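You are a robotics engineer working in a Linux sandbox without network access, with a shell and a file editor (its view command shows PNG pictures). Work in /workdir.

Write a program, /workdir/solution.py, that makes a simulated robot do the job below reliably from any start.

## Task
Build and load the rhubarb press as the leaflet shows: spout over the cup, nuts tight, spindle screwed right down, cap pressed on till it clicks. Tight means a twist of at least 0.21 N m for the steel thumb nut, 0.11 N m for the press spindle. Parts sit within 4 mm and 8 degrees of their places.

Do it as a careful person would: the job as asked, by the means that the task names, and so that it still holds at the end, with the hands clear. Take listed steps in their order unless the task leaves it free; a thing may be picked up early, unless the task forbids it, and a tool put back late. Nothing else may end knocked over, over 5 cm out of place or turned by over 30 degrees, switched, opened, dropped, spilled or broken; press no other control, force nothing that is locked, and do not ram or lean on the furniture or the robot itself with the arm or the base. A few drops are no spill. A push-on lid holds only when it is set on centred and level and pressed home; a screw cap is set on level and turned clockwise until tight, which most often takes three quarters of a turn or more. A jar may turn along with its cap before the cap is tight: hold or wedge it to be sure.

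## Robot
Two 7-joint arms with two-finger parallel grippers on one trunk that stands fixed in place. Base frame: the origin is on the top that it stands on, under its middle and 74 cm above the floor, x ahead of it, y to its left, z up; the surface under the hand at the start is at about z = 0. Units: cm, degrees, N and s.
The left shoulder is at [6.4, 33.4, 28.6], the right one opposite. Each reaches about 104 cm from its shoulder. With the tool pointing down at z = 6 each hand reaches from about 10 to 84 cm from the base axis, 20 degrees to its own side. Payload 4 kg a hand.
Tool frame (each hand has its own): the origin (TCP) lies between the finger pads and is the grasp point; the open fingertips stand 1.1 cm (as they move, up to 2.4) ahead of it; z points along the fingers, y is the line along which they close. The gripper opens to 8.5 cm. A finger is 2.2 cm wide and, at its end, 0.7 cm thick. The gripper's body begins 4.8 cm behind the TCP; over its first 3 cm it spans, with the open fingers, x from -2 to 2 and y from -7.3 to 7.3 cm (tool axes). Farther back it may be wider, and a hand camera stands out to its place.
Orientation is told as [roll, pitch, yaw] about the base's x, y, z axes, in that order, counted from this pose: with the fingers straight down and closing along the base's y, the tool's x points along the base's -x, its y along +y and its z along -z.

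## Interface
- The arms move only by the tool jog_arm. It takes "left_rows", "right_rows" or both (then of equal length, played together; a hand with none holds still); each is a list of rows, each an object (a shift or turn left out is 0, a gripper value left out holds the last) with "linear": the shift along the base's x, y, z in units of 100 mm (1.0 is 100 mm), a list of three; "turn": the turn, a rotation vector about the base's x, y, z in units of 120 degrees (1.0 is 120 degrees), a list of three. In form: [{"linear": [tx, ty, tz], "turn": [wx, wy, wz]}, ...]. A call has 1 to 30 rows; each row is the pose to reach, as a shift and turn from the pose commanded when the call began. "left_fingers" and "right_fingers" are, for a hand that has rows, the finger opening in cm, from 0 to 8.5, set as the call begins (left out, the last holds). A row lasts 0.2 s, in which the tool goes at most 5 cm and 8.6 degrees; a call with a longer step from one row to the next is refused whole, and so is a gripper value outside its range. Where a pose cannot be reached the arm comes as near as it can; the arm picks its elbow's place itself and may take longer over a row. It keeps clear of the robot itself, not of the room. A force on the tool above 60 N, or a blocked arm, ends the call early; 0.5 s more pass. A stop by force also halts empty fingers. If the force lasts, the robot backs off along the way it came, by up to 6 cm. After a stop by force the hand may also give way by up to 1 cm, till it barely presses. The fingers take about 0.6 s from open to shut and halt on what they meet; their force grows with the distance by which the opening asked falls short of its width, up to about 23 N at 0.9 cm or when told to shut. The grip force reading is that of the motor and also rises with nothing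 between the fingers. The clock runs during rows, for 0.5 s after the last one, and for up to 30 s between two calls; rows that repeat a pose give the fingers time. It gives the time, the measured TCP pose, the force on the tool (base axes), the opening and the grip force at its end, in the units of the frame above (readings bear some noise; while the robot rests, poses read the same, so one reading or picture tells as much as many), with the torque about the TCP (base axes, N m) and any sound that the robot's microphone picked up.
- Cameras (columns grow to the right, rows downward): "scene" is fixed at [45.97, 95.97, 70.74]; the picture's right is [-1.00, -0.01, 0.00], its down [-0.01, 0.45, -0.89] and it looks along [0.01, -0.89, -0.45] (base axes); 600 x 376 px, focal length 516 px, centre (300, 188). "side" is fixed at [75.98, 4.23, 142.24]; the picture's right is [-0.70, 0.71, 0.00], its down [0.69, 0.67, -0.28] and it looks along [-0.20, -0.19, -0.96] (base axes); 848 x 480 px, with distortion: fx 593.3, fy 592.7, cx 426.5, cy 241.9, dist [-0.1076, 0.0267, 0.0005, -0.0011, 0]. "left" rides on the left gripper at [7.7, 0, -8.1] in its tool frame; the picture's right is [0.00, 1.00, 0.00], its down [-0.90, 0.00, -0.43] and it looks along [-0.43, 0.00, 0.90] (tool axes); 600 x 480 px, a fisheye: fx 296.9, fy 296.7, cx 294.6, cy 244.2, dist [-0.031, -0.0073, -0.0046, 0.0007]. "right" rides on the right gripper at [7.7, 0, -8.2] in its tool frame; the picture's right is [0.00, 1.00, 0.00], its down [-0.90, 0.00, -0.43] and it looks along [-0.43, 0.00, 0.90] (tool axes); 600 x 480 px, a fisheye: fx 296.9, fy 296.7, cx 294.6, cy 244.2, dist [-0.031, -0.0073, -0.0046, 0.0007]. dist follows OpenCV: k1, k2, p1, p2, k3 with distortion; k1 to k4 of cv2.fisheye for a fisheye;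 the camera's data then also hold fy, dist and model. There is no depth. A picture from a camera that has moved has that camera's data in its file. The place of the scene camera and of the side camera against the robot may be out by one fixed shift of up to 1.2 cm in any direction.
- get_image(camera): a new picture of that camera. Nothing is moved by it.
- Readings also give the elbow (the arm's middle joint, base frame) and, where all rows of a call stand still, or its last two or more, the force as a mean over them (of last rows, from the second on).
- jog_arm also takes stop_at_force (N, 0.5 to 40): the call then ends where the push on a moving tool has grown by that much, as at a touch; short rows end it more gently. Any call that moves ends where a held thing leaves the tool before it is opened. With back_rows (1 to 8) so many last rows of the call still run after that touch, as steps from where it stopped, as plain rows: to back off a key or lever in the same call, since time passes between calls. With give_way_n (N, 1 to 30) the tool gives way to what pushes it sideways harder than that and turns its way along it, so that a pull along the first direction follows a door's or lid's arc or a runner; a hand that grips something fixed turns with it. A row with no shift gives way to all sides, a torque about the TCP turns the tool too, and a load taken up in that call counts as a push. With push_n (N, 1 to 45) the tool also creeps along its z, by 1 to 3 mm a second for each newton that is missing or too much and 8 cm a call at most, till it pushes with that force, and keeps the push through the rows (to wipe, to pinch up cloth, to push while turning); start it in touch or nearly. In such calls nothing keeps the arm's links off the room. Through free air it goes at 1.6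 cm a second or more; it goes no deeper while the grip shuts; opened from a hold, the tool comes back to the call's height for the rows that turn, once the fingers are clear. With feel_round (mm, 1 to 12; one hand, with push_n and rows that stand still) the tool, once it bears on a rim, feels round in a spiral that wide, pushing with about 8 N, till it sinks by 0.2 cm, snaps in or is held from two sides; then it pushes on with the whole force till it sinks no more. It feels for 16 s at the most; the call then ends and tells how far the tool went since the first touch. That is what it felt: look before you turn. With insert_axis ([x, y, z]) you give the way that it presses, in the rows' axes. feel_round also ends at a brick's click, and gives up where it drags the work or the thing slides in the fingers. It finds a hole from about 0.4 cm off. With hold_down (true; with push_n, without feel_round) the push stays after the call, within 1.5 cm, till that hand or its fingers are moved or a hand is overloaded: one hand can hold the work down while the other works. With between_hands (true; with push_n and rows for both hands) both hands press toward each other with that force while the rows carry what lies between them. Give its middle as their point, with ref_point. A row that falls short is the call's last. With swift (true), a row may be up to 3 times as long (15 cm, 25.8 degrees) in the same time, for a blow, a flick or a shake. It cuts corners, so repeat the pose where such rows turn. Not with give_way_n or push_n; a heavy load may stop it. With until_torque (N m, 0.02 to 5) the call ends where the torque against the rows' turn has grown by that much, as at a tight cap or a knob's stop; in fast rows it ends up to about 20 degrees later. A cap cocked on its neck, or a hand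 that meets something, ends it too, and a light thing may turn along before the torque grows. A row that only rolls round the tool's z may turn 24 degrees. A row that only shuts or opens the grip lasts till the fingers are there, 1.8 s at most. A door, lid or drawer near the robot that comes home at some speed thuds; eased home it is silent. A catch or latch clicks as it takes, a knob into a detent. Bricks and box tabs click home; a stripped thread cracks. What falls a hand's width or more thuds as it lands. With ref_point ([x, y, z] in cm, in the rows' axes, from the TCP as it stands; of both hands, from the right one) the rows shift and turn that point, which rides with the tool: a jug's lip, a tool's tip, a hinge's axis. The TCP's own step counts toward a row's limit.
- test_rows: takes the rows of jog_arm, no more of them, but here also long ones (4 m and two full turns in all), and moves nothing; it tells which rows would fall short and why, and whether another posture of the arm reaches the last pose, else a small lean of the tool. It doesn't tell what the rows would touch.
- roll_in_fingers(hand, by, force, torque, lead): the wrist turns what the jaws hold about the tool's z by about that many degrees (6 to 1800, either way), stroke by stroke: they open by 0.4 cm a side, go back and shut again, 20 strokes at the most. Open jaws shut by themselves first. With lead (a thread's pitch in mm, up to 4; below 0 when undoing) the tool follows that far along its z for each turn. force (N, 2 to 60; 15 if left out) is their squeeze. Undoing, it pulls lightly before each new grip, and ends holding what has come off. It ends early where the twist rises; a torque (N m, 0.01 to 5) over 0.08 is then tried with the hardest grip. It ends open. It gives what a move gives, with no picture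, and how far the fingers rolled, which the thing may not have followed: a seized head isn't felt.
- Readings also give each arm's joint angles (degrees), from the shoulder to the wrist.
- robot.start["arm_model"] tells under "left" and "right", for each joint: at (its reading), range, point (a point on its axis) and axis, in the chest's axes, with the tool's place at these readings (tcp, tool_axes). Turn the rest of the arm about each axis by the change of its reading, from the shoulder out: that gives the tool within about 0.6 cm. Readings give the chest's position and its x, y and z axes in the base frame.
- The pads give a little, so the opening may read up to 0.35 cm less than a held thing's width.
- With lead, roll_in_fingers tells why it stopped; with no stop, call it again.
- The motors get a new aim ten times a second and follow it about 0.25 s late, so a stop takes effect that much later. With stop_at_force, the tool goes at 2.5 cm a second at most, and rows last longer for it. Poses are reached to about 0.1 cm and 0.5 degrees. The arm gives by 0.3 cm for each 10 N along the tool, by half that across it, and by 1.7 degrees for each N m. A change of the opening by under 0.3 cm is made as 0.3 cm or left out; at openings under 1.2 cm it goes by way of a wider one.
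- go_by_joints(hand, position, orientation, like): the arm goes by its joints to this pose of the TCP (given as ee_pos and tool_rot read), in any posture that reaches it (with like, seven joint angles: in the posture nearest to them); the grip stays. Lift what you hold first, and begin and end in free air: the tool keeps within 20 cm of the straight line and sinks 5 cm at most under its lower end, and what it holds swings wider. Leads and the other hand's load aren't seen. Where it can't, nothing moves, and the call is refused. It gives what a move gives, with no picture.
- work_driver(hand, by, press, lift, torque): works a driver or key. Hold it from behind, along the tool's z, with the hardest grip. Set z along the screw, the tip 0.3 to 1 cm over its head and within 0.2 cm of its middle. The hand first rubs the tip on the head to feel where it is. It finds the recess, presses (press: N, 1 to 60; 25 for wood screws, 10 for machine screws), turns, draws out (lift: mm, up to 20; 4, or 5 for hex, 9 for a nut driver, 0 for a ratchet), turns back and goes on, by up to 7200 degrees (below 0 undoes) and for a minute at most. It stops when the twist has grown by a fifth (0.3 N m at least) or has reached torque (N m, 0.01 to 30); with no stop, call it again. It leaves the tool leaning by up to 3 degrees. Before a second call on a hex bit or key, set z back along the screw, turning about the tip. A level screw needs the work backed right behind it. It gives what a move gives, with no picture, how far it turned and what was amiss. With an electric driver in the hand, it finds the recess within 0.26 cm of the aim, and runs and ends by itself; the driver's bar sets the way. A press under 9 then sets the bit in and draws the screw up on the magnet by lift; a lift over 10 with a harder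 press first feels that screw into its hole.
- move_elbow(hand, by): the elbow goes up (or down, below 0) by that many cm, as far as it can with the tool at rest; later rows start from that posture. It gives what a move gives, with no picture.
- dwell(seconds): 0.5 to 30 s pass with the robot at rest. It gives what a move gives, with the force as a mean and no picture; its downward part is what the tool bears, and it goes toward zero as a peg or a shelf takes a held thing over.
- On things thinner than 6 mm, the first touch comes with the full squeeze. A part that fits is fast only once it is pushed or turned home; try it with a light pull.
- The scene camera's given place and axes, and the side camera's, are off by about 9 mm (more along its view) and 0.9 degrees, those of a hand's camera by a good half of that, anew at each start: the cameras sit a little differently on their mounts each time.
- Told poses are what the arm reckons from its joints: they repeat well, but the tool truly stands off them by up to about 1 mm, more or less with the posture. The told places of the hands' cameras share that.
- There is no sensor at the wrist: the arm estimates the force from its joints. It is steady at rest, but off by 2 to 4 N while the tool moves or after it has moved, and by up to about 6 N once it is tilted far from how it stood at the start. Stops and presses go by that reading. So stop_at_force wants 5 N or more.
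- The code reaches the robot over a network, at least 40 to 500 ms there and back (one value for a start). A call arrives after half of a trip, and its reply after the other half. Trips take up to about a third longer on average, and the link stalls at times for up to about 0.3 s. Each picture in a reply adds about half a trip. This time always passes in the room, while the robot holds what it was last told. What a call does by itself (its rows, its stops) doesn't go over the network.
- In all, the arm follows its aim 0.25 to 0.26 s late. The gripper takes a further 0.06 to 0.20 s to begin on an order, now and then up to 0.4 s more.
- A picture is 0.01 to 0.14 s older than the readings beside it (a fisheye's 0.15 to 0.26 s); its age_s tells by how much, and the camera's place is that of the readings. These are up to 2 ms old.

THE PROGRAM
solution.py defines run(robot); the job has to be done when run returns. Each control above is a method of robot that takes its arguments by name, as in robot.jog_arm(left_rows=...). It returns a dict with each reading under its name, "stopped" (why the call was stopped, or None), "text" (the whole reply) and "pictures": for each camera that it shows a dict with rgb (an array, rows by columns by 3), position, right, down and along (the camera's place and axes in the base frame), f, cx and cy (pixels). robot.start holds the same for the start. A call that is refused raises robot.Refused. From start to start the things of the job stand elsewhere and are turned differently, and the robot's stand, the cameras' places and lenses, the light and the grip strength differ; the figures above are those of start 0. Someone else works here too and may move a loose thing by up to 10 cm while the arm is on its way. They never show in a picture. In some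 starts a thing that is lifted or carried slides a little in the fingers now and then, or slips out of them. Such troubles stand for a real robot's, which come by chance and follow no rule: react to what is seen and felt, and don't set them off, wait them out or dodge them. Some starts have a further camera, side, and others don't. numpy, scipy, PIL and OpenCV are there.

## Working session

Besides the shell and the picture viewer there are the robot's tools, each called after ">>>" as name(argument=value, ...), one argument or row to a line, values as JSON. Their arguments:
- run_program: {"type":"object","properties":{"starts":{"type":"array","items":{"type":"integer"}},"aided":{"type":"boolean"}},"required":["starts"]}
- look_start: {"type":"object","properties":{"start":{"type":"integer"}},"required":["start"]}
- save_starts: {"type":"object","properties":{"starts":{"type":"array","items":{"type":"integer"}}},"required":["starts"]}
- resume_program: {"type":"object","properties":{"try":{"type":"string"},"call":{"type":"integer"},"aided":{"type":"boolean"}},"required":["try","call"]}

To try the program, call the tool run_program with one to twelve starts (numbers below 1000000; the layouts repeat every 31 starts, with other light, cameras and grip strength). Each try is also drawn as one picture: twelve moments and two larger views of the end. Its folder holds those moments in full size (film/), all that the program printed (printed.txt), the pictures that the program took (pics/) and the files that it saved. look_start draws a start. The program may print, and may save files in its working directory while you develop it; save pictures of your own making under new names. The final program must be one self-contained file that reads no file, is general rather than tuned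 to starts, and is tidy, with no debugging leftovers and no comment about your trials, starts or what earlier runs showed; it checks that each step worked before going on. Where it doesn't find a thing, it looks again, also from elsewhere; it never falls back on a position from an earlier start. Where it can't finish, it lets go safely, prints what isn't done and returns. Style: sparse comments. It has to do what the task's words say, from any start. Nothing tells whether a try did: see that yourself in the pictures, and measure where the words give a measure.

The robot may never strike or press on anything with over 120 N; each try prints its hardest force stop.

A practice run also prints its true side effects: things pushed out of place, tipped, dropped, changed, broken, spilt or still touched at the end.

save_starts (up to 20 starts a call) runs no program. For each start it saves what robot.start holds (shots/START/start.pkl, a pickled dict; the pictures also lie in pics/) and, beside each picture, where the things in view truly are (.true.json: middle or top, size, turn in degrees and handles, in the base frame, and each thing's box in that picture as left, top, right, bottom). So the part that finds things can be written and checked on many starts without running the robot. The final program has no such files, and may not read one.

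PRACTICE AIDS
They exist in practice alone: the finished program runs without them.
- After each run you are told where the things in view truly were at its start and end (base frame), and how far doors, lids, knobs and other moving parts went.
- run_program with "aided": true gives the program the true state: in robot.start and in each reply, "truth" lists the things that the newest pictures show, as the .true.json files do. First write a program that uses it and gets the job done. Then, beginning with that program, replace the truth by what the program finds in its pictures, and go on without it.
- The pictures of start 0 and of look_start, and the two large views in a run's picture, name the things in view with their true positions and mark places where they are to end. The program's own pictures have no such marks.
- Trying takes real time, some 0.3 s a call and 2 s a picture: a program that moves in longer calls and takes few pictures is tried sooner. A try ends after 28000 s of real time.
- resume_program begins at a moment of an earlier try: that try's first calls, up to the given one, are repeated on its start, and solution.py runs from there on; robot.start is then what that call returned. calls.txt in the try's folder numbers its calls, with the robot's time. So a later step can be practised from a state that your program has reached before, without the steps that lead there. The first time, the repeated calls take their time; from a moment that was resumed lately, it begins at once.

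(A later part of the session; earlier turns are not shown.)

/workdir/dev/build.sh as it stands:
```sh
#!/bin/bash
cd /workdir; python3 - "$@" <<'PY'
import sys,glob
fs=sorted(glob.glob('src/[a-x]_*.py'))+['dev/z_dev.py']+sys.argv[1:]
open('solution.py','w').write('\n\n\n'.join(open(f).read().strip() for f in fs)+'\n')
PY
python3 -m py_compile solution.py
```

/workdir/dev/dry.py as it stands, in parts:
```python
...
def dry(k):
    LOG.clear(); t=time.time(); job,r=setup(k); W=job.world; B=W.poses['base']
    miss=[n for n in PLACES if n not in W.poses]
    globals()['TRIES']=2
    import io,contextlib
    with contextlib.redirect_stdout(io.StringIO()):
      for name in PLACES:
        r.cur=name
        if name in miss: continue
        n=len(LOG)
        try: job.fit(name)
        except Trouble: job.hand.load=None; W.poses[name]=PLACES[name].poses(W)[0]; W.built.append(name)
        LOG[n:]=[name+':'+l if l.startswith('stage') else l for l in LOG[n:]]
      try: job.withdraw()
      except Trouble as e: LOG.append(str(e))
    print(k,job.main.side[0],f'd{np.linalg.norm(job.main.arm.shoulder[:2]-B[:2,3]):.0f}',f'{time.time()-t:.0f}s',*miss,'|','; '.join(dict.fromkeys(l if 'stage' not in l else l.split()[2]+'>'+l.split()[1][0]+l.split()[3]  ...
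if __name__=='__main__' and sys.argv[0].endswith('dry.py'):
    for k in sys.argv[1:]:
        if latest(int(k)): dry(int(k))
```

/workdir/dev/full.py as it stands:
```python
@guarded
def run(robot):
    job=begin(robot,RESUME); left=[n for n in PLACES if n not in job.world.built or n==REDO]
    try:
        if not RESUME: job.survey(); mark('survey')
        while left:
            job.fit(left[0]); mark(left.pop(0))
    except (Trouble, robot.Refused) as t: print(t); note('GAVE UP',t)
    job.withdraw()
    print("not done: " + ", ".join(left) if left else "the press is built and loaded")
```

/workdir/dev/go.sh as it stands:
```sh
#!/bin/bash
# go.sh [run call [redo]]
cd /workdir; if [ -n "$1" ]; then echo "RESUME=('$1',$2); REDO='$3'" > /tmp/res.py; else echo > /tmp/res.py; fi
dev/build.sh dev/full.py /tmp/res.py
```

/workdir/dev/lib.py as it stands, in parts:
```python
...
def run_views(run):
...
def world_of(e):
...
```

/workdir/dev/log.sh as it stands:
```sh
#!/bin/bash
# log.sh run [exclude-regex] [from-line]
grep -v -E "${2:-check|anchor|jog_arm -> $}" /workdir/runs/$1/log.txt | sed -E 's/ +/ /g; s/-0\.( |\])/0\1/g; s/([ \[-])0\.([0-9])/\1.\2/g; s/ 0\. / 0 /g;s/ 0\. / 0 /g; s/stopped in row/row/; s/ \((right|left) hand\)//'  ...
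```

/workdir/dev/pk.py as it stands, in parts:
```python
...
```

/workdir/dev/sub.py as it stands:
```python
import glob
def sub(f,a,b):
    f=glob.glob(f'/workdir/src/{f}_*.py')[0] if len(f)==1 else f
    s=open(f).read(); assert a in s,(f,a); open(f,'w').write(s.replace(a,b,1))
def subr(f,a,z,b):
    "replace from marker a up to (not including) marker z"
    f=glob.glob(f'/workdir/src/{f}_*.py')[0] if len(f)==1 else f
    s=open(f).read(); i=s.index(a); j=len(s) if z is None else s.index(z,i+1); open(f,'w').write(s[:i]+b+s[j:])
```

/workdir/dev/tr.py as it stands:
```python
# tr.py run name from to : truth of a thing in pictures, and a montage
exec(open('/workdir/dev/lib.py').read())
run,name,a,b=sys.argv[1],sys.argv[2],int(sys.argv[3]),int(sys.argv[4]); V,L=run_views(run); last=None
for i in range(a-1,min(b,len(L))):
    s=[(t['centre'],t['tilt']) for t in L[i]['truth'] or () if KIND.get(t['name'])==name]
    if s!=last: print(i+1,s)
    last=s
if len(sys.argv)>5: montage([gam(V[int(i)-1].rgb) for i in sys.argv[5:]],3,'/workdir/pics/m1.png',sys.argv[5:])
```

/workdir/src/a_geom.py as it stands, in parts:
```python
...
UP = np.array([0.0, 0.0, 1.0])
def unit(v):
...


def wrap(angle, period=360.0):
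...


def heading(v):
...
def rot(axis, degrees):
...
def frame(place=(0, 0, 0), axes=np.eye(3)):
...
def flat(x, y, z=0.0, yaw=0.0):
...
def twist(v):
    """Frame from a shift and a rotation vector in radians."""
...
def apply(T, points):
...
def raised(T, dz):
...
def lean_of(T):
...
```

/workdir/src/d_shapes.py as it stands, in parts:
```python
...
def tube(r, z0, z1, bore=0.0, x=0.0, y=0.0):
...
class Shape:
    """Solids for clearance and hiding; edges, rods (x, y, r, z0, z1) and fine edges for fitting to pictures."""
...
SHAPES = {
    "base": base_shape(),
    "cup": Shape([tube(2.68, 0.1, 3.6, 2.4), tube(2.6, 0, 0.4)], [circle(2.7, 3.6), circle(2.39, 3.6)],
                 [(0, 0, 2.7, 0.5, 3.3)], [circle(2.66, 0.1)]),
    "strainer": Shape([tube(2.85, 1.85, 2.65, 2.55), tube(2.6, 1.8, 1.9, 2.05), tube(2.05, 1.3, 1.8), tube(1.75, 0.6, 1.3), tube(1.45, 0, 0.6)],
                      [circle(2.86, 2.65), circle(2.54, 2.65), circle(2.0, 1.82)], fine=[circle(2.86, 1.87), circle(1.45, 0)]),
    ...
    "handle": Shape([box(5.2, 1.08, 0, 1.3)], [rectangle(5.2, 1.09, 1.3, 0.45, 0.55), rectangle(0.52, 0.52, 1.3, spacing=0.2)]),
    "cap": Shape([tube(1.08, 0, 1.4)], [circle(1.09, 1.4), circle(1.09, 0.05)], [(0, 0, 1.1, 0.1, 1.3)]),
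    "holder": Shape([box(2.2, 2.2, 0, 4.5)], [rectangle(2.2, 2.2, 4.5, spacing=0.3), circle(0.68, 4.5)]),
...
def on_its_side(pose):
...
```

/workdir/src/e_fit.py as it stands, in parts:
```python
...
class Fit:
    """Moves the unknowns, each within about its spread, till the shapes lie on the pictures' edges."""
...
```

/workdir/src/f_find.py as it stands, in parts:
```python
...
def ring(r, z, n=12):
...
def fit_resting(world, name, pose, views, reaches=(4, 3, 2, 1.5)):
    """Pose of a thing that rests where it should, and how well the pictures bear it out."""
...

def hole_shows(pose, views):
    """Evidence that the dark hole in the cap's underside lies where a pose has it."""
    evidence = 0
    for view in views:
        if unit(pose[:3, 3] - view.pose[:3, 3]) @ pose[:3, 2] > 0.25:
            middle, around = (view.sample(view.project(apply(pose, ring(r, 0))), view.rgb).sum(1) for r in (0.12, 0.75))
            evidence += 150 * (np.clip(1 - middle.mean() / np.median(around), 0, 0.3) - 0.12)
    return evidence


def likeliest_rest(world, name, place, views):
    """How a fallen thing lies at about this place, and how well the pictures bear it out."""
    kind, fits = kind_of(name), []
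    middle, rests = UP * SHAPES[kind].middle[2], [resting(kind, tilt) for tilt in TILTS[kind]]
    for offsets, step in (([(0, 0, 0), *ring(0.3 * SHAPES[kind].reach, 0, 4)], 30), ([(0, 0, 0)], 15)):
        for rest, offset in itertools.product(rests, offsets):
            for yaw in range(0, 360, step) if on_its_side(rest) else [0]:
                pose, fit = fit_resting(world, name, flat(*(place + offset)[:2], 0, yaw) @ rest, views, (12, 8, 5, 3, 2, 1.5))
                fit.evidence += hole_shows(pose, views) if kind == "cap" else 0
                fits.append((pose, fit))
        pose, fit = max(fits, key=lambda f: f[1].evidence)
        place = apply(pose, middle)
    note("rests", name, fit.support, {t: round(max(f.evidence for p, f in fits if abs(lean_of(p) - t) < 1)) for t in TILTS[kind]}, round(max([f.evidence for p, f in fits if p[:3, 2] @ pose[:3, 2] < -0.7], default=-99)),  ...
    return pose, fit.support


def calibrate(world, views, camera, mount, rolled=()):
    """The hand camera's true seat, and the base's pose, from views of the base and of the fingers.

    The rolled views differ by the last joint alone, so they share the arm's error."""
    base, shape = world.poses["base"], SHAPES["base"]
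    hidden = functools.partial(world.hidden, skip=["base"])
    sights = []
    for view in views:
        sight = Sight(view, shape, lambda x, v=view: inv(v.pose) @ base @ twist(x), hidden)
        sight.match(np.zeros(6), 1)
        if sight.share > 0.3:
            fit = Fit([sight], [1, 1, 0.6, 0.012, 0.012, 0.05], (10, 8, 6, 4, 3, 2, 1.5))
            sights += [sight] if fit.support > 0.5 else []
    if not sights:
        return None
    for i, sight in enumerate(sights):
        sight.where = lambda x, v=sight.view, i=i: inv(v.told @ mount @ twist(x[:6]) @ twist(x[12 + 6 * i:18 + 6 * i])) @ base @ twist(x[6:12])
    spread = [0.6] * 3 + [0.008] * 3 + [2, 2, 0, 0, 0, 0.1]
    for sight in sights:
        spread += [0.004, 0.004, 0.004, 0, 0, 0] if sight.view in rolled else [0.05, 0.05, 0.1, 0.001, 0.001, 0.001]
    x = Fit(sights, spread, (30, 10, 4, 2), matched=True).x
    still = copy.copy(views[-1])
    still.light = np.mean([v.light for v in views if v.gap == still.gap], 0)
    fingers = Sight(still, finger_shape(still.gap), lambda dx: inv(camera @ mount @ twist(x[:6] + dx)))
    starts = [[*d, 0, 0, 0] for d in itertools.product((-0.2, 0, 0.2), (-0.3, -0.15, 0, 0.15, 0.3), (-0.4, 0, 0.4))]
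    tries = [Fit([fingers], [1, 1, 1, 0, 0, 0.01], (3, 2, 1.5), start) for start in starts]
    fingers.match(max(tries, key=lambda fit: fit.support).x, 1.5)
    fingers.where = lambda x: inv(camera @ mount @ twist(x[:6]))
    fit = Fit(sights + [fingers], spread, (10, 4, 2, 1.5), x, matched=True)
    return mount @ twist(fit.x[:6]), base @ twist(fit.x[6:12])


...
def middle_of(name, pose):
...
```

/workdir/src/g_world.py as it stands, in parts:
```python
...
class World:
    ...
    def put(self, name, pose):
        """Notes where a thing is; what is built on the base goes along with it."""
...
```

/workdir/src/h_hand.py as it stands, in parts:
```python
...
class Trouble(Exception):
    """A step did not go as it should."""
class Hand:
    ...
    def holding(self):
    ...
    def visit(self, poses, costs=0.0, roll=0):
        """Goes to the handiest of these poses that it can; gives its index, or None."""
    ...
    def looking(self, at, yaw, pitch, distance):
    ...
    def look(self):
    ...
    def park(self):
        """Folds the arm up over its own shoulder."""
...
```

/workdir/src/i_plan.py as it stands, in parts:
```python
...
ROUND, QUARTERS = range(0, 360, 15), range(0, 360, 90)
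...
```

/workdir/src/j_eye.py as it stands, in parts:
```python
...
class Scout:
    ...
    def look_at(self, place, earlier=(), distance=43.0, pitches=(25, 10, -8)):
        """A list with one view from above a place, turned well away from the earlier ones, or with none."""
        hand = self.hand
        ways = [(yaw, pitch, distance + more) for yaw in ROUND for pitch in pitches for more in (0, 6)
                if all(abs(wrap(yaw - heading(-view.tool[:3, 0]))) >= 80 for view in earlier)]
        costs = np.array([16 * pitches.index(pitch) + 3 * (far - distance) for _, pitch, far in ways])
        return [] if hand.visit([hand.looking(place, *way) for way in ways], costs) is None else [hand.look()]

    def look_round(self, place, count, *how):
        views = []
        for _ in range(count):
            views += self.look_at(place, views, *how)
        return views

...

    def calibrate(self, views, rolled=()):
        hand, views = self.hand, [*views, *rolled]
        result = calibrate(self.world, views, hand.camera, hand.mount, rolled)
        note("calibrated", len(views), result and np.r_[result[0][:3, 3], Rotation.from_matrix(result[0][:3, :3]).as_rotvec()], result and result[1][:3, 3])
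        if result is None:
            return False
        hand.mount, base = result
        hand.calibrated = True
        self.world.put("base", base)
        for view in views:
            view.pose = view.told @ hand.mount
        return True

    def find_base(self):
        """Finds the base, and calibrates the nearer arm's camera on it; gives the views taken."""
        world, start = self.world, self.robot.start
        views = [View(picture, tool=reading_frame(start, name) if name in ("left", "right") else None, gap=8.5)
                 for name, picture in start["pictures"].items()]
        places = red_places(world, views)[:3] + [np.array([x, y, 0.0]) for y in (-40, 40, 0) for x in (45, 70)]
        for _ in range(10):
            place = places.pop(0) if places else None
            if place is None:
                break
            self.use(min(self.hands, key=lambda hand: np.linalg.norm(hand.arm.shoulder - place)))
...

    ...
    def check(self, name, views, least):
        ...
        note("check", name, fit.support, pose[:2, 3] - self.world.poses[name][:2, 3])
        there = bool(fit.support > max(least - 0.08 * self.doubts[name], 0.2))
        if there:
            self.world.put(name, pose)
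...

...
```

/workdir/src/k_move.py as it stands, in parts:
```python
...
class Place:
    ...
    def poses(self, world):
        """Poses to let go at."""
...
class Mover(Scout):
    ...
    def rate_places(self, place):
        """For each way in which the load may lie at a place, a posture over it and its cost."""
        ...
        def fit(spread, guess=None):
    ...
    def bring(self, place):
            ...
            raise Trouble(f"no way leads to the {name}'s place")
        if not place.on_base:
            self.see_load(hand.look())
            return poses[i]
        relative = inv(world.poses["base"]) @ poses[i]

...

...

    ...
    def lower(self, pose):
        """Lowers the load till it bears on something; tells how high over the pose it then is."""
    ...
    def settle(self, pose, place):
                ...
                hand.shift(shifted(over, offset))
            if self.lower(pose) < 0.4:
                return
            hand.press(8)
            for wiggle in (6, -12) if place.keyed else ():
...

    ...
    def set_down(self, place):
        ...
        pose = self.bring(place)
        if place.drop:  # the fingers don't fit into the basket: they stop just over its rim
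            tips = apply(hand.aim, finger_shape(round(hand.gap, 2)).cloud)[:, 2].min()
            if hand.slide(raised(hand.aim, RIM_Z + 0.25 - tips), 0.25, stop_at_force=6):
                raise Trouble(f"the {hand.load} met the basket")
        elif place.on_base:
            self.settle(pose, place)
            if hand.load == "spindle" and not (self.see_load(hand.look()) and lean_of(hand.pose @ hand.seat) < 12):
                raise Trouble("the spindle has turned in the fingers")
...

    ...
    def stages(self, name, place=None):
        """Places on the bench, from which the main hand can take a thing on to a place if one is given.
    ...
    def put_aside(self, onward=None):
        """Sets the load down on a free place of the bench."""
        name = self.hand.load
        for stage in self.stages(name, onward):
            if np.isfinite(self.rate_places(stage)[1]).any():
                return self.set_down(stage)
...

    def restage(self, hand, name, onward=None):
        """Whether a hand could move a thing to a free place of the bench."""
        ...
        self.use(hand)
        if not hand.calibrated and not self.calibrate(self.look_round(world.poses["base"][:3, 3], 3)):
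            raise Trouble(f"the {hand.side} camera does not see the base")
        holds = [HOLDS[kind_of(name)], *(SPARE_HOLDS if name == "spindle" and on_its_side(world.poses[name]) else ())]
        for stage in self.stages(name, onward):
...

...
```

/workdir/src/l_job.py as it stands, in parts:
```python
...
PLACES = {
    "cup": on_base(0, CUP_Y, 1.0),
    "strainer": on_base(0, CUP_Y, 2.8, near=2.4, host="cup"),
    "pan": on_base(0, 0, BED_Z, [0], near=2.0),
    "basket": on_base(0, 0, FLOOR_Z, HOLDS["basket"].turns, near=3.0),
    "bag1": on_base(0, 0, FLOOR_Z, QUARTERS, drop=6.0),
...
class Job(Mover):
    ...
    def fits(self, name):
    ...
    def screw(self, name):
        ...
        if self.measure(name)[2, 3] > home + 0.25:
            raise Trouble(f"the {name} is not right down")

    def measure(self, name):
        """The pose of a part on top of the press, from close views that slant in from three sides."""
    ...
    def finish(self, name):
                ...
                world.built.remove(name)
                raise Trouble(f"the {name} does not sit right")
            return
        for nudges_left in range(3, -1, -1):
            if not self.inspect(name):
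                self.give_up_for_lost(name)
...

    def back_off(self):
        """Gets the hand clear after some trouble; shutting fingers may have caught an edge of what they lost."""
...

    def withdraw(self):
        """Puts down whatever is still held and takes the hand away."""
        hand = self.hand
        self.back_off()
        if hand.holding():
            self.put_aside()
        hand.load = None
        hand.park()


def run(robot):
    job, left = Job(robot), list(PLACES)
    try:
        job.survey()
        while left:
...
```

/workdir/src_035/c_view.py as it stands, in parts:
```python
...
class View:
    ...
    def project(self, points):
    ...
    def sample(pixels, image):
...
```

```bash
cd /workdir; cat > /tmp/e.py <<'E'
import sys; sys.path.insert(0,'dev')
from sub import *
sub('d','"cap": Shape([tube(1.08, 0, 1.4)],','"cap": Shape([tube(1.08, 0, 1.4), tube(0.4, 0, 1.75)],')
subr('f','def hole_shows','def likeliest_rest','''def hole_shows(pose, views):
    """Evidence that the dark hole in the cap's underside lies where a pose has it."""
    evidence = 0
    for view in views:
        if unit(pose[:3, 3] - view.pose[:3, 3]) @ pose[:3, 2] > 0.3:
            middle, around = (view.sample(view.project(apply(pose, points)), view.rgb).sum(1)
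                              for points in (np.vstack([ring(0.1, 0), ring(0.25, 0)]), ring(0.75, 0)))
            evidence += 150 * (np.clip(1 - np.percentile(middle, 25) / np.percentile(around, 30), 0, 0.3) - 0.12)
    return evidence


def reversed_cap(pose):
    """The cap's pose with its ends swapped."""
    swapped = pose @ frame(1.45 * UP, rot("y", 180))
    return raised(swapped, -apply(swapped, SHAPES["cap"].cloud)[:, 2].min() * (not on_its_side(pose)))


''')
sub('f','''                pose, fit = fit_resting(world, name, flat(*(place + offset)[:2], 0, yaw) @ rest, views, (12, 8, 5, 3, 2, 1.5))
                fit.evidence += hole_shows(pose, views) if kind == "cap" else 0
                fits.append((pose, fit))
''','''                fits.append(fit_resting(world, name, flat(*(place + offset)[:2], 0, yaw) @ rest, views, (12, 8, 5, 3, 2, 1.5)))
''')
sub('f','''    return pose, fit.support


def calibrate''','''    if kind == "cap" and hole_shows(reversed_cap(pose), views) > hole_shows(pose, views):
        pose = fit_resting(world, name, reversed_cap(pose), views)[0]
    return pose, fit.support


def calibrate''')
sub('j','''        there = bool(fit.support > max(least - 0.08 * self.doubts[name], 0.2))
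''','''        if name == "cap" and hole_shows(reversed_cap(pose), views) > hole_shows(pose, views) + 15:
            return False
        there = bool(fit.support > max(least - 0.08 * self.doubts[name], 0.2))
''')
subr('j','''        ways = [(yaw, pitch, distance + more)''','''    def look_round''','''        for choice in (pitches, (42, 58)):
            ways = [(yaw, pitch, distance + more) for yaw in ROUND for pitch in choice for more in (0, 6)
                    if all(abs(wrap(yaw - heading(-view.tool[:3, 0]))) >= 80 for view in earlier)]
            costs = np.array([16 * choice.index(pitch) + 3 * (far - distance) for _, pitch, far in ways])
            if ways and hand.visit([hand.looking(place, *way) for way in ways], costs) is not None:
                return [hand.look()]
        return []

''')
# heights of seated parts
sub('l','''            raise Trouble(f"the {name} is not right down")
''','''            raise Trouble(f"the {name} is not right down")
        world.poses[name][2, 3] = home
''')
sub('l','''                raise Trouble(f"the {name} does not sit right")
            return
''','''                raise Trouble(f"the {name} does not sit right")
            world.poses[name][2, 3] = PLACES[name].rest[2, 3]
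            return
''')
subr('k','''        for stage in self.stages(name, onward):
            if np.isfinite(self.rate_places''','''    def restage''','''        for drop, place in ((0, onward), (0.6, onward), (0.6, None), (1.5, None)):
            for stage in self.stages(name, place):
                stage.drop = drop
                if np.isfinite(self.rate_places(stage)[1]).any():
                    return self.set_down(stage)
        raise Trouble(f"there is no room to put the {name} down")

''')
sub('k','''        if place.drop:  # the fingers don't fit into the basket: they stop just over its rim
''','''        if not place.on_base:
            self.lower(raised(pose, -place.drop))
        elif place.drop:  # the fingers don't fit into the basket: they stop just over its rim
''')
sub('k','''        elif place.on_base:
            self.settle''','''        else:
            self.settle''')
sub('k','''        else:
            self.lower(pose)
''','')
sub('k','''        if not hand.calibrated and not self.calibrate(self.look_round(world.poses["base"][:3, 3], 3)):
            raise Trouble(f"the {hand.side} camera does not see the base")
''','''        if not hand.calibrated:
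            self.calibrate(self.look_round(world.poses["base"][:3, 3], 3) or [hand.look()])
''')
sub('f','''    if not sights:
        return None
''','')
sub('f','''    x = Fit(sights, spread, (30, 10, 4, 2), matched=True).x
''','''    x = Fit(sights, spread, (30, 10, 4, 2), matched=True).x if sights else np.zeros(12)
''')
sub('f','''    return mount @ twist(fit.x[:6]), base @ twist(fit.x[6:12])
''','''    return mount @ twist(fit.x[:6]), base @ twist(fit.x[6:12]) if sights else None
''')
sub('f',"and the base's pose, from views","and the base's pose if it shows, from views")
subr('j','''    def calibrate(self''','''    def find_base''','''    def calibrate(self, views, rolled=()):
        """Calibrates the camera in use; tells whether the views showed the base."""
        hand, views = self.hand, [*views, *rolled]
        hand.mount, base = calibrate(self.world, views, hand.camera, hand.mount, rolled)
        note("calibrated", len(views), np.r_[hand.mount[:3, 3], Rotation.from_matrix(hand.mount[:3, :3]).as_rotvec()], base is not None and base[:3, 3])
        hand.calibrated = True
        for view in views:
            view.pose = view.told @ hand.mount
        if base is not None:
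            self.world.put("base", base)
        return base is not None

''')
subr('l','''    def withdraw''','''def run''','''    def withdraw(self):
        """Puts down whatever is still held and takes the hand away."""
        for _ in range(3):
            try:
                self.back_off()
                if self.hand.holding():
                    self.put_aside()
                return self.hand.park()
            except (Trouble, self.robot.Refused) as trouble:
                print(trouble)
                self.setbacks += 2


''')
sub('l','''    try:
        job.withdraw()
    except (Trouble, robot.Refused) as trouble:
        print(trouble)
''','''    job.withdraw()
''')
E
python3 /tmp/e.py; cat > /tmp/t.py <<'E'
exec(open('/workdir/dev/lib.py').read())
import os
def note(*a,**k): pass
# the hole test at every look before a grip of the cap, and the close looks at fallen caps
res=[]
for d in sorted(glob.glob('/workdir/runs/03[5-9]*')+glob.glob('/workdir/runs/0[45]*')):
    if not os.path.exists(d+'/views.pkl'): continue
    ls=[l for l in open(d+'/log.txt') if ' check cap ' in l or 'rests cap' in l]
    if not ls or d.endswith('049_start68'): continue
    V,L=run_views(os.path.basename(d))
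    for l in ls:
        i=int(l.split('|p')[1].split(']')[0])-1; e=L[i]; t=[t for t in e['truth'] or () if t['name']=='spindle cap']; W=world_of(e)
        if not t: continue
        if 'check' in l:
            if 'cap' not in W.poses: continue
            p,f=fit_resting(W,'cap',W.poses['cap'],[V[i]],(8,5,3,2,1.5))
            if f.support>.3: res.append((round(hole_shows(reversed_cap(p),[V[i]])-hole_shows(p,[V[i]])),round(lean_of(p)),t[0]['tilt'],os.path.basename(d),i+1))
        else:
            W.poses.pop('cap',None); p,s=likeliest_rest(W,'cap',np.r_[t[0]['centre'][:2],0]+[.3,.2,0],V[i-2:i+1])
            print(os.path.basename(d),i+1,round(s,2),'tilt',round(lean_of(p)),t[0]['tilt'],'axis',round(wrap(heading(p[:3,2])-t[0]['yaw'])),middle_of('cap',p)-t[0]['centre'],round(hole_shows(p,V[i-2:i+1])),round(hole_shows(reversed_cap(p),V[i-2:i+1])))
    del V,L
res.sort(); print(len(res),[r[0] for r in res]); print(*res[-10:],sep='\n')
E
python3 /tmp/t.py
```

```text
037_start60 31 0.67 tilt 90 87 axis 93 [ 0.04  0.11 -0.02] 0 0
037_start60 38 0.61 tilt 0 0 axis -160 [ 0.07 -0.01 -0.03] 0 -54
038_start38 46 0.75 tilt 0 0 axis -14 [ 0.02  0.06 -0.03] 0 -54
038_start38 53 0.75 tilt 90 87 axis -89 [ 0.04  0.04 -0.02] 27 -18
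038_start38 60 0.79 tilt 0 0 axis 87 [ 0.03 -0.03 -0.03] 0 -54
038_start57 46 0.8 tilt 0 0 axis -107 [-0.03 -0.02 -0.03] 0 -54
038_start57 53 0.77 tilt 90 87 axis 86 [-0.01 -0.01 -0.02] 27 -18
038_start57 60 0.79 tilt 0 0 axis -155 [-0.   -0.   -0.03] 0 -54
050_start75 108 0.78 tilt 90 87 axis 92 [ 0.03  0.02 -0.02] 27 0
88 [-18, -18, -18, -18, -18, -18, -18, -18, -18, -18, -18, -18, -18, -18, -18, -18, -18, -18, -18, -18, -18, -18, -18, -18, -18, -18, -18, -18, -18, -18, -18, -18, -18, -18, -18, -18, -18, -18, -18, -18, -18, -18, -18, -18, -18, -18, -18, -18, -18, -18, -18, -18, -18, -18, -18, -18, -18, -18, -18, -18, -18, -18, -18, -18, -18, -18, -18, -18, -18, -18, -18, -18, -18, -18, -18, -18, -17, -15, -14, -13, -13, -13, -11, -10, -10, -7, 27, 27]
(-14, 0, 0, '050_start73', 13)
(-13, 0, 0, '047_start38', 91)
(-13, 0, 0, '047_start38', 95)
(-13, 0, 0, '050_start77', 68)
(-11, 0, 0, '050_start73', 12)
(-10, 0, 0, '048_start74', 83)
(-10, 0, 0, '049_start67', 13)
(-7, 0, 0, '049_start64', 78)
(27, 0, 180, '050_start75', 112)
(27, 90, 87, '050_start75', 109)
```

```bash
cd /workdir; dev/go.sh; python3 dev/dry.py 14 4
```

```text
14 l d41 8s | strainer 6-9; cap>l0.9
4 l d41 13s | strainer 6-12; spindle>l4.8; cap>l0.9
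```

>>> run_program(
  starts=[78,79,80,81,82,83],
  aided=true,
)

```text
start 78: the program ran to its end; ended at 1593 s after 564 calls; force stops 0; side effects: none; picture: runs/051_start78/film.png
truly, at the start (base frame, cm): press base middle [53.9, -34.7, 9.2], turned 138.0 degrees; juice cup middle [58.4, -17.0, 1.8], turned 45.0 degrees; juice strainer middle [12.5, -13.5, 1.3], turned 92.0 degrees; juice pan middle [75.3, -41.0, 1.1], turned 137.0 degrees; press basket middle [91.5, -51.5, 2.9], turned 146.0 degrees; rhubarb pulp bag middle [68.0, -71.4, 0.9], turned 84.0 degrees; drain disc middle [78.8, -58.4, 0.5], turned 68.0 degrees; rhubarb pulp bag middle [58.4, -57.5, 0.9], turned 39.0 degrees; press plate middle [42.0, -47.5, 1.4], turned 175.0 degrees; press beam middle [28.9, 0.2, 0.9], turned 40.0 degrees; press handle middle [50.5, -10.0, 0.7], turned 165.0 degrees; steel thumb nut middle [34.2, -23.6, 0.8], turned 136.0 degrees; steel thumb nut middle [35.0, -32.3, 0.8], turned 50.0 degrees; press spindle middle [42.9, -17.3, 1.4], turned -82.0 degrees; spindle cap middle [39.3, 1.3, 0.9], turned -113.0 degrees; rhubarb press leaflet middle [33.2, -63.3, 13.3], turned 137.0 degrees
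truly, at the end (base frame, cm): press base middle [53.9, -34.7, 9.2], turned 138.0 degrees; juice cup middle [58.1, -30.3, 2.8], turned 48.0 degrees; juice strainer middle [58.1, -30.3, 4.1], turned 109.0 degrees; juice pan middle [52.4, -36.3, 6.7], turned 141.0 degrees; press basket middle [51.6, -37.3, 8.9], turned 138.0 degrees; rhubarb pulp bag middle [51.6, -37.2, 9.6], turned 49.0 degrees; drain disc middle [51.6, -37.2, 8.2], turned 47.0 degrees; rhubarb pulp bag middle [51.6, -37.3, 6.9], turned 48.0 degrees; press plate middle [51.6, -37.3, 11.9], turned -155.0 degrees; press beam middle [51.6, -37.3, 16.7], turned -42.0 degrees; press handle middle [51.7, -37.2, 19.7], turned 118.0 degrees; steel thumb nut middle [45.4, -31.7, 18.4], turned -23.0 degrees; steel thumb nut middle [57.7, -42.8, 18.4], turned 44.0 degrees; press spindle middle [51.6, -37.3, 17.4], turned -152.0 degrees; spindle cap middle [51.6, -37.3, 21.2], turned 145.0 degrees
basket: the basket does not sit right
plate: the plate slipped out of the fingers
nut1: the nut1 slipped out of the fingers
nut1: not where they were: nut1
nut1: the nut1 slipped out of the fingers
spindle: the fingers met something on the way down to the spindle
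the press is built and loaded

start 79: the program ran to its end; ended at 1294 s after 450 calls; force stops 0; side effects: none; picture: runs/051_start79/film.png
truly, at the start (base frame, cm): press base middle [51.8, -36.8, 9.2], turned -46.0 degrees; juice cup middle [56.5, -18.3, 1.8], turned 151.0 degrees; juice strainer middle [17.5, -34.1, 1.3], turned 65.0 degrees; juice pan middle [76.0, -41.1, 1.1], turned 137.0 degrees; press basket middle [81.4, -55.9, 2.9], turned 136.0 degrees; rhubarb pulp bag middle [67.6, -30.5, 0.9], turned -21.0 degrees; drain disc middle [72.8, -74.1, 0.5], turned 49.0 degrees; rhubarb pulp bag middle [56.8, -53.4, 0.9], turned 48.0 degrees; press plate middle [61.0, -64.7, 1.4], turned 96.0 degrees; press beam middle [24.7, -7.9, 0.9], turned 135.0 degrees; press handle middle [33.0, -30.7, 0.7], turned -55.0 degrees; steel thumb nut middle [43.0, -21.5, 0.8], turned 125.0 degrees; steel thumb nut middle [34.9, -41.6, 0.8], turned -177.0 degrees; press spindle middle [45.9, -15.4, 4.2], turned 145.0 degrees; spindle cap middle [38.7, 3.2, 0.9], turned 7.0 degrees; rhubarb press leaflet middle [36.4, -64.5, 13.3], turned 136.0 degrees
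truly, at the end (base frame, cm): press base middle [51.8, -36.8, 9.2], turned -47.0 degrees; juice cup middle [47.6, -40.8, 2.8], turned 154.0 degrees; juice strainer middle [47.6, -40.7, 4.1], turned -43.0 degrees; juice pan middle [53.5, -35.2, 6.7], turned -46.0 degrees; press basket middle [54.3, -34.4, 8.9], turned 111.0 degrees; rhubarb pulp bag middle [54.5, -34.2, 9.6], turned -46.0 degrees; drain disc middle [54.3, -34.3, 8.2], turned 56.0 degrees; rhubarb pulp bag middle [54.4, -34.4, 6.9], turned 43.0 degrees; press plate middle [54.4, -34.4, 11.9], turned 140.0 degrees; press beam middle [54.4, -34.4, 16.7], turned 133.0 degrees; press handle middle [54.4, -34.4, 19.7], turned -45.0 degrees; steel thumb nut middle [48.6, -28.3, 18.4], turned 81.0 degrees; steel thumb nut middle [60.1, -40.4, 18.4], turned 163.0 degrees; press spindle middle [54.4, -34.4, 17.4], turned 134.0 degrees; spindle cap middle [54.4, -34.4, 21.2], turned -114.0 degrees
disc: the fingers got no proper hold of the disc
disc: not where they were: disc
beam: the beam slipped out of the fingers
the press is built and loaded

start 80: the program ran to its end; ended at 1585 s after 528 calls; force stops 0; side effects: none; picture: runs/051_start80/film.png
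truly, at the start (base frame, cm): press base middle [51.5, -33.5, 9.2], turned 142.0 degrees; juice cup middle [60.1, -16.9, 1.8], turned -133.0 degrees; juice strainer middle [27.8, 3.1, 1.3], turned -113.0 degrees; juice pan middle [69.7, -46.8, 1.1], turned 128.0 degrees; press basket middle [86.6, -51.0, 2.9], turned -27.0 degrees; rhubarb pulp bag middle [57.2, -54.6, 0.9], turned 157.0 degrees; drain disc middle [78.4, -58.9, 0.5], turned 54.0 degrees; rhubarb pulp bag middle [64.5, -67.4, 0.9], turned -129.0 degrees; press plate middle [45.8, -50.3, 1.4], turned -42.0 degrees; press beam middle [17.9, -14.4, 0.9], turned 170.0 degrees; press handle middle [22.5, -38.5, 0.7], turned -4.0 degrees; steel thumb nut middle [52.4, -9.2, 0.8], turned -51.0 degrees; steel thumb nut middle [44.9, -12.7, 0.8], turned -149.0 degrees; press spindle middle [36.4, -11.5, 1.4], turned 168.0 degrees; spindle cap middle [34.9, -2.1, 0.9], turned 79.0 degrees; rhubarb press leaflet middle [38.1, -68.9, 13.3], turned 145.0 degrees
truly, at the end (base frame, cm): press base middle [51.5, -33.5, 9.2], turned 142.0 degrees; juice cup middle [55.2, -28.8, 2.8], turned 174.0 degrees; juice strainer middle [55.1, -28.8, 4.1], turned 178.0 degrees; juice pan middle [50.2, -35.3, 6.7], turned 143.0 degrees; press basket middle [49.3, -36.3, 8.9], turned 30.0 degrees; rhubarb pulp bag middle [49.4, -36.3, 6.9], turned 142.0 degrees; drain disc middle [49.4, -36.2, 8.2], turned 16.0 degrees; rhubarb pulp bag middle [49.4, -36.3, 9.6], turned -128.0 degrees; press plate middle [49.3, -36.3, 11.9], turned -35.0 degrees; press beam middle [49.4, -36.3, 16.7], turned 142.0 degrees; press handle middle [49.4, -36.4, 19.7], turned -79.0 degrees; steel thumb nut middle [42.8, -31.1, 18.4], turned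 -83.0 degrees; steel thumb nut middle [55.9, -41.4, 18.4], turned -180.0 degrees; press spindle middle [49.4, -36.3, 17.4], turned -78.0 degrees; spindle cap middle [49.4, -36.3, 21.2], turned 30.0 degrees
spindle: the spindle slipped out of the fingers
the press is built and loaded

start 81: the program ran to its end; ended at 1362 s after 493 calls; force stops 0; side effects: none; picture: runs/051_start81/film.png
truly, at the start (base frame, cm): press base middle [45.9, -27.7, 9.2], turned -36.0 degrees; juice cup middle [57.1, -9.7, 1.8], turned -90.0 degrees; juice strainer middle [42.2, 3.6, 1.3], turned -48.0 degrees; juice pan middle [67.8, -35.1, 1.1], turned 134.0 degrees; press basket middle [75.9, -48.5, 2.9], turned 143.0 degrees; rhubarb pulp bag middle [55.3, -41.6, 0.9], turned 133.0 degrees; drain disc middle [68.4, -64.6, 0.5], turned 134.0 degrees; rhubarb pulp bag middle [35.4, -40.3, 0.9], turned -120.0 degrees; press plate middle [56.3, -55.1, 1.4], turned -9.0 degrees; press beam middle [11.8, -16.9, 0.9], turned 21.0 degrees; press handle middle [23.1, -30.6, 0.7], turned -32.0 degrees; steel thumb nut middle [37.2, -11.9, 0.8], turned 3.0 degrees; steel thumb nut middle [27.9, -19.0, 0.8], turned 155.0 degrees; press spindle middle [45.3, -5.2, 1.4], turned -73.0 degrees; spindle cap middle [23.1, -2.6, 0.9], turned -164.0 degrees; rhubarb press leaflet middle [24.0, -56.9, 13.3], turned 146.0 degrees
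truly, at the end (base frame, cm): press base middle [45.9, -27.7, 9.2], turned -36.0 degrees; juice cup middle [42.4, -32.5, 2.8], turned -81.0 degrees; juice strainer middle [42.4, -32.5, 4.1], turned -96.0 degrees; juice pan middle [47.2, -26.0, 6.7], turned -37.0 degrees; press basket middle [47.9, -24.9, 8.9], turned 99.0 degrees; rhubarb pulp bag middle [47.8, -24.8, 9.6], turned 144.0 degrees; drain disc middle [47.8, -24.9, 8.2], turned -125.0 degrees; rhubarb pulp bag middle [47.9, -24.9, 6.9], turned -126.0 degrees; press plate middle [48.0, -25.0, 11.9], turned 0.0 degrees; press beam middle [48.0, -24.9, 16.7], turned -36.0 degrees; press handle middle [48.0, -24.9, 19.7], turned -70.0 degrees; steel thumb nut middle [54.6, -29.7, 18.4], turned -100.0 degrees; steel thumb nut middle [41.2, -20.0, 18.4], turned 111.0 degrees; press spindle middle [48.0, -24.9, 17.4], turned -160.0 degrees; spindle cap middle [48.0, -24.9, 21.2], turned 70.0 degrees
basket: the fingers got no proper hold of the basket
basket: not where they were: basket
nut1: the thread of the nut1 has not caught
nut1: the nut1 does not meet its stud
the press is built and loaded

start 82: the program ran to its end; ended at 1455 s after 451 calls; force stops 0; side effects: none; picture: runs/051_start82/film.png
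truly, at the start (base frame, cm): press base middle [54.1, -35.7, 9.2], turned 135.0 degrees; juice cup middle [55.5, -14.0, 1.8], turned -130.0 degrees; juice strainer middle [61.9, -20.5, 1.3], turned 34.0 degrees; juice pan middle [74.4, -42.2, 1.1], turned 133.0 degrees; press basket middle [86.0, -52.5, 2.9], turned 136.0 degrees; rhubarb pulp bag middle [64.9, -52.4, 0.9], turned -146.0 degrees; drain disc middle [72.5, -72.9, 0.5], turned 132.0 degrees; rhubarb pulp bag middle [63.0, -67.5, 0.9], turned -121.0 degrees; press plate middle [55.8, -56.9, 1.4], turned -62.0 degrees; press beam middle [29.6, -10.9, 0.9], turned -129.0 degrees; press handle middle [23.3, -27.7, 0.7], turned 40.0 degrees; steel thumb nut middle [46.8, -22.9, 0.8], turned 66.0 degrees; steel thumb nut middle [40.0, -42.5, 0.8], turned 116.0 degrees; press spindle middle [42.3, -19.8, 1.4], turned 43.0 degrees; spindle cap middle [29.4, 0.9, 0.9], turned -137.0 degrees; rhubarb press leaflet middle [30.5, -57.3, 13.3], turned 141.0 degrees
truly, at the end (base frame, cm): press base middle [54.1, -35.7, 9.2], turned 135.0 degrees; juice cup middle [58.4, -31.5, 2.8], turned -175.0 degrees; juice strainer middle [58.4, -31.5, 4.1], turned 4.0 degrees; juice pan middle [52.6, -37.3, 6.7], turned 136.0 degrees; press basket middle [51.7, -38.2, 8.9], turned 90.0 degrees; rhubarb pulp bag middle [51.6, -38.3, 6.9], turned -136.0 degrees; drain disc middle [51.7, -38.2, 8.2], turned -168.0 degrees; rhubarb pulp bag middle [51.7, -38.4, 9.6], turned -135.0 degrees; press plate middle [51.8, -38.3, 11.9], turned -32.0 degrees; press beam middle [51.6, -38.2, 16.7], turned 135.0 degrees; press handle middle [51.6, -38.2, 19.7], turned -9.0 degrees; steel thumb nut middle [57.5, -44.1, 18.4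], turned -109.0 degrees; steel thumb nut middle [45.7, -32.3, 18.4], turned 95.0 degrees; press spindle middle [51.6, -38.2, 17.4], turned 83.0 degrees; spindle cap middle [51.6, -38.2, 21.2], turned -167.0 degrees
bag2: not where they were: bag2
bag2: not where they were: bag2
the press is built and loaded

start 83: the program ran to its end; ended at 1719 s after 584 calls; force stops 0; side effects: none; picture: runs/051_start83/film.png
truly, at the start (base frame, cm): press base middle [46.9, -42.2, 9.2], turned -36.0 degrees; juice cup middle [51.4, -16.1, 1.8], turned 139.0 degrees; juice strainer middle [45.1, -21.0, 1.3], turned 137.0 degrees; juice pan middle [74.8, -42.4, 1.1], turned 137.0 degrees; press basket middle [85.9, -49.4, 2.9], turned -131.0 degrees; rhubarb pulp bag middle [58.6, -29.9, 0.9], turned 92.0 degrees; drain disc middle [65.0, -73.0, 0.5], turned -166.0 degrees; rhubarb pulp bag middle [75.0, -58.3, 0.9], turned 141.0 degrees; press plate middle [58.9, -55.6, 1.4], turned 177.0 degrees; press beam middle [25.1, -17.8, 0.9], turned -137.0 degrees; press handle middle [28.6, -27.5, 0.7], turned -37.0 degrees; steel thumb nut middle [53.3, -23.6, 0.8], turned 149.0 degrees; steel thumb nut middle [40.1, -28.4, 0.8], turned 126.0 degrees; press spindle middle [39.1, -12.2, 1.4], turned -27.0 degrees; spindle cap middle [28.4, -4.1, 0.9], turned 26.0 degrees; rhubarb press leaflet middle [26.9, -54.4, 13.3], turned 135.0 degrees
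truly, at the end (base frame, cm): press base middle [46.9, -42.2, 9.2], turned -36.0 degrees; juice cup middle [43.4, -47.0, 2.8], turned 89.0 degrees; juice strainer middle [43.3, -47.0, 4.1], turned 84.0 degrees; juice pan middle [48.3, -40.4, 6.7], turned -35.0 degrees; press basket middle [49.2, -39.5, 8.9], turned -149.0 degrees; rhubarb pulp bag middle [49.1, -39.6, 9.6], turned 53.0 degrees; drain disc middle [49.0, -39.5, 8.2], turned 158.0 degrees; rhubarb pulp bag middle [49.1, -39.4, 6.9], turned 144.0 degrees; press plate middle [49.2, -39.5, 11.9], turned 171.0 degrees; press beam middle [49.0, -39.5, 16.7], turned 143.0 degrees; press handle middle [49.0, -39.5, 19.7], turned -106.0 degrees; steel thumb nut middle [55.7, -44.4, 18.4], turned 100.0 degrees; steel thumb nut middle [42.3, -34.5, 18.4], turned 84.0 degrees; press spindle middle [49.0, -39.5, 17.4], turned -106.0 degrees; spindle cap middle [49.0, -39.5, 21.2], turned -27.0 degrees
plate: the plate does not sit right
plate: the plate does not sit right
spindle: the spindle has turned in the fingers
spindle: the fingers find no spindle to turn
spindle: the spindle is not on the press
the press is built and loaded
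```

```bash
cd /workdir; python3 dev/final.py 051; dev/log.sh 051_start83 'check|anchor|jog_arm -> $' | awk '/MARK bag2/{f=1} f{print} /MARK plate/{exit}' | cut -c1-120;  python3 dev/tr.py 051_start83 plate 1 80
```

```text
/051_start78 pan:0.6mm/3d | n=14 max 2.2
/051_start79 bag:2.6mm | n=14 max 2.6
/051_start80  | n=14 max 1.5
/051_start81  | n=14 max 1.7
/051_start82 bag:2.4mm | n=14 max 2.4
/051_start83 basket:2.8mm bag:2.7mm plate:2.8mm | n=14 max 2.8
[176|p44] MARK bag2 240 s
[176|p44] ways plate (3, 0)
[183|p45] gripped plate 2.75 [2.1 .8 2.4]
[184|p46]#43 seat plate .73 [ .01 .01 .02 -.03 .03 0 ]
[189|p47]#44 load plate .71 -.01 .73 False
[193|p48]#46 load plate .70 -.02 .72 False
[196|p48] jog_arm -> row 10: force
[196|p48] lowered -.01 [1.8 .1 .6]
[200|p49]#48 inspect plate .61 .96 [.35 .1 ] .00
[200|p49] TROUBLE plate the plate does not sit right
[201|p49] ways plate (5, 0)
[207|p50] gripped plate 2.75 [.1 .7 .5]
[208|p51]#49 seat plate .68 [-.01 -.04 .01 .01 .02 0 ]
[211|p52]#50 load plate .73 .09 .73 False
[215|p53]#52 load plate .75 -.06 .77 False
[218|p53] jog_arm -> row 10: force
[218|p53] lowered -.04 [.4 1.7 1.5]
[222|p54]#54 inspect plate .52 .96 [.29 .06] .00
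[222|p54] TROUBLE plate the plate does not sit right
[223|p54] ways plate (8, 0)
[229|p55] gripped plate 2.75 [.7 .9 2. ]
[230|p56]#55 seat plate .68 [-.07 .02 .01 -.02 .01 0 ]
[233|p57]#56 load plate .76 .07 .76 False
[237|p58]#58 load plate .73 -.08 .74 False
[240|p58] jog_arm -> row 11: force
[240|p58] lowered -.01 [-.7 1.6 1.8]
[244|p59]#60 inspect plate .53 .96 [.17 .12] .00
[244|p59] MARK plate 307 s
1 [([58.9, -55.6, 1.4], 0)]
47 [([49.1, -39.5, 21.9], 0)]
48 [([49.1, -39.5, 14.2], 0)]
49 [([49.3, -39.5, 11.9], 0)]
51 [([49.2, -39.6, 11.9], 0)]
52 [([49.1, -39.5, 21.9], 0)]
53 [([49.1, -39.5, 14.2], 0)]
54 [([49.2, -39.5, 11.9], 0)]
57 [([49.2, -39.4, 21.9], 0)]
58 [([49.1, -39.6, 14.2], 0)]
59 [([49.2, -39.5, 11.9], 0)]
```

```bash
cd /workdir; dev/log.sh 051_start78 'check|anchor|jog_arm -> $' | awk '/MARK pan/{f=1} f{print} /MARK basket/{exit}' | cut -c1-120;  python3 dev/tr.py 051_start78 basket 1 50; dev/log.sh 051_start81 'check|anchor|jog_arm -> $' | awk '/MARK beam/{f=1} f{print} /MARK nut1/{exit}' | cut -c1-120
```

```text
[92|p26] MARK pan 180 s
[92|p26] ways basket (30, 32)
[98|p27] gripped basket .92 [ .9 -.5 1.5]
[99|p28]#19 seat basket .45 [-.11 -.12 -.01 -.08 .02 .65]
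[102|p29]#20 load basket .40 -.07 .48 False
[106|p30]#22 load basket .44 .03 .55 False
[109|p30] jog_arm -> row 9: force
[109|p30] lowered .06 [-.2 -1.9 2.4]
[113|p31]#24 inspect basket .80 .97 [ .16 -.27] 2.41
[113|p31] TROUBLE basket the basket does not sit right
[114|p31] ways basket (1, 0)
[120|p32] gripped basket .83 [ .9 -1.7 -1.2]
[121|p33]#25 seat basket .58 [ .08 .04 0 .02 .01 -1.36]
[124|p34]#26 load basket .53 .05 .59 False
[128|p35]#28 load basket .60 -.07 .61 False
[131|p35] jog_arm -> row 9: force
[131|p35] lowered .06 [-.4 -2.3 1.2]
[135|p36]#30 inspect basket .77 .97 [-.06 -.06] .02
[135|p36] MARK basket 222 s
1 [([91.5, -51.5, 2.9], 0)]
28 [([91.5, -51.5, 3.0], 1)]
29 [([51.4, -37.1, 23.5], 1)]
30 [([51.5, -37.0, 11.9], 1)]
31 [([51.6, -37.0, 8.9], 0)]
34 [([51.5, -37.4, 23.3], 0)]
35 [([51.6, -37.3, 11.9], 0)]
36 [([51.6, -37.3, 8.9], 0)]
[253|p61] MARK beam 311 s
[253|p61] ways nut1 (3, 0)
[260|p62] gripped nut1 3.00 [.2 .6 .6]
[261|p63]#58 seat nut1 .52 [0 .04 0 0 -.01 0 ]
[266|p64]#59 load nut1 .58 -.02 .60 False
[269|p65]#61 load nut1 .56 -.04 .61 False
[272|p65] jog_arm -> row 10: force
[272|p65] lowered .04 [-2.1 -.5 .3]
[274|p65] TROUBLE nut1 the thread of the nut1 has not caught
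[277|p66]#62 load nut1 .55 -.42 .62 False
[280|p67]#64 load nut1 .58 -.05 .59 False
[283|p67] jog_arm -> row 4: force
[283|p67] lowered .50 [-1.4 .3 -.4]
[283|p67] TROUBLE nut1 the nut1 does not meet its stud
[288|p68]#65 load nut1 .60 -.03 .62 False
[290|p68] jog_arm -> row 5: force
[290|p68] lowered .54 [-1.1 .8 2.6]
[294|p69] search nut1 1 [-.15 .37]
[300|p72]#66 rests nut1 .63 {0: 84, 90: 4, 180: 3} 3 [ 62.8 -36.54 0 ]
[300|p72] ways nut1 (3, 0)
[306|p73] gripped nut1 2.77 [-2.3 0 -.1]
[307|p74]#67 seat nut1 .62 [-.04 -.03 0 0 -.01 0 ]
[312|p75]#68 load nut1 .63 -.05 .67 False
[315|p76]#70 load nut1 .67 -.05 .69 False
[318|p76] jog_arm -> row 5: force
[318|p76] lowered .05 [-3.2 .3 -3.1]
[320|p76] jog_arm -> row 7: force
[329|p77] roll_in_fingers -> fingers rolled: 720.0 | strokes: 6
[329|p77] rolled 720.00 .45 -.01 -27.70
[331|p77] roll_in_fingers -> fingers rolled: 720.0 | strokes: 6
[331|p77] rolled 720.00 .20 .05 -27.40
[333|p77] roll_in_fingers -> fingers rolled: 684.0 | strokes: 6 | stopped: the twist at the wrist rose to the torque ask
[333|p77] rolled 684.00 the twist at the wrist rose to the torque asked for .00 .02 -107.20
[335|p77] roll_in_fingers -> fingers rolled: 2.0 | strokes: 2 | stopped: the twist at the wrist rose to the torque asked
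[335|p77] rolled 2.00 the twist at the wrist rose to the torque asked for .00 -.03 -109.90
[344|p80]#72 measure nut1 .64 [ 8.28 .02 17.64] -105.00
[344|p80] MARK nut1 548 s
```

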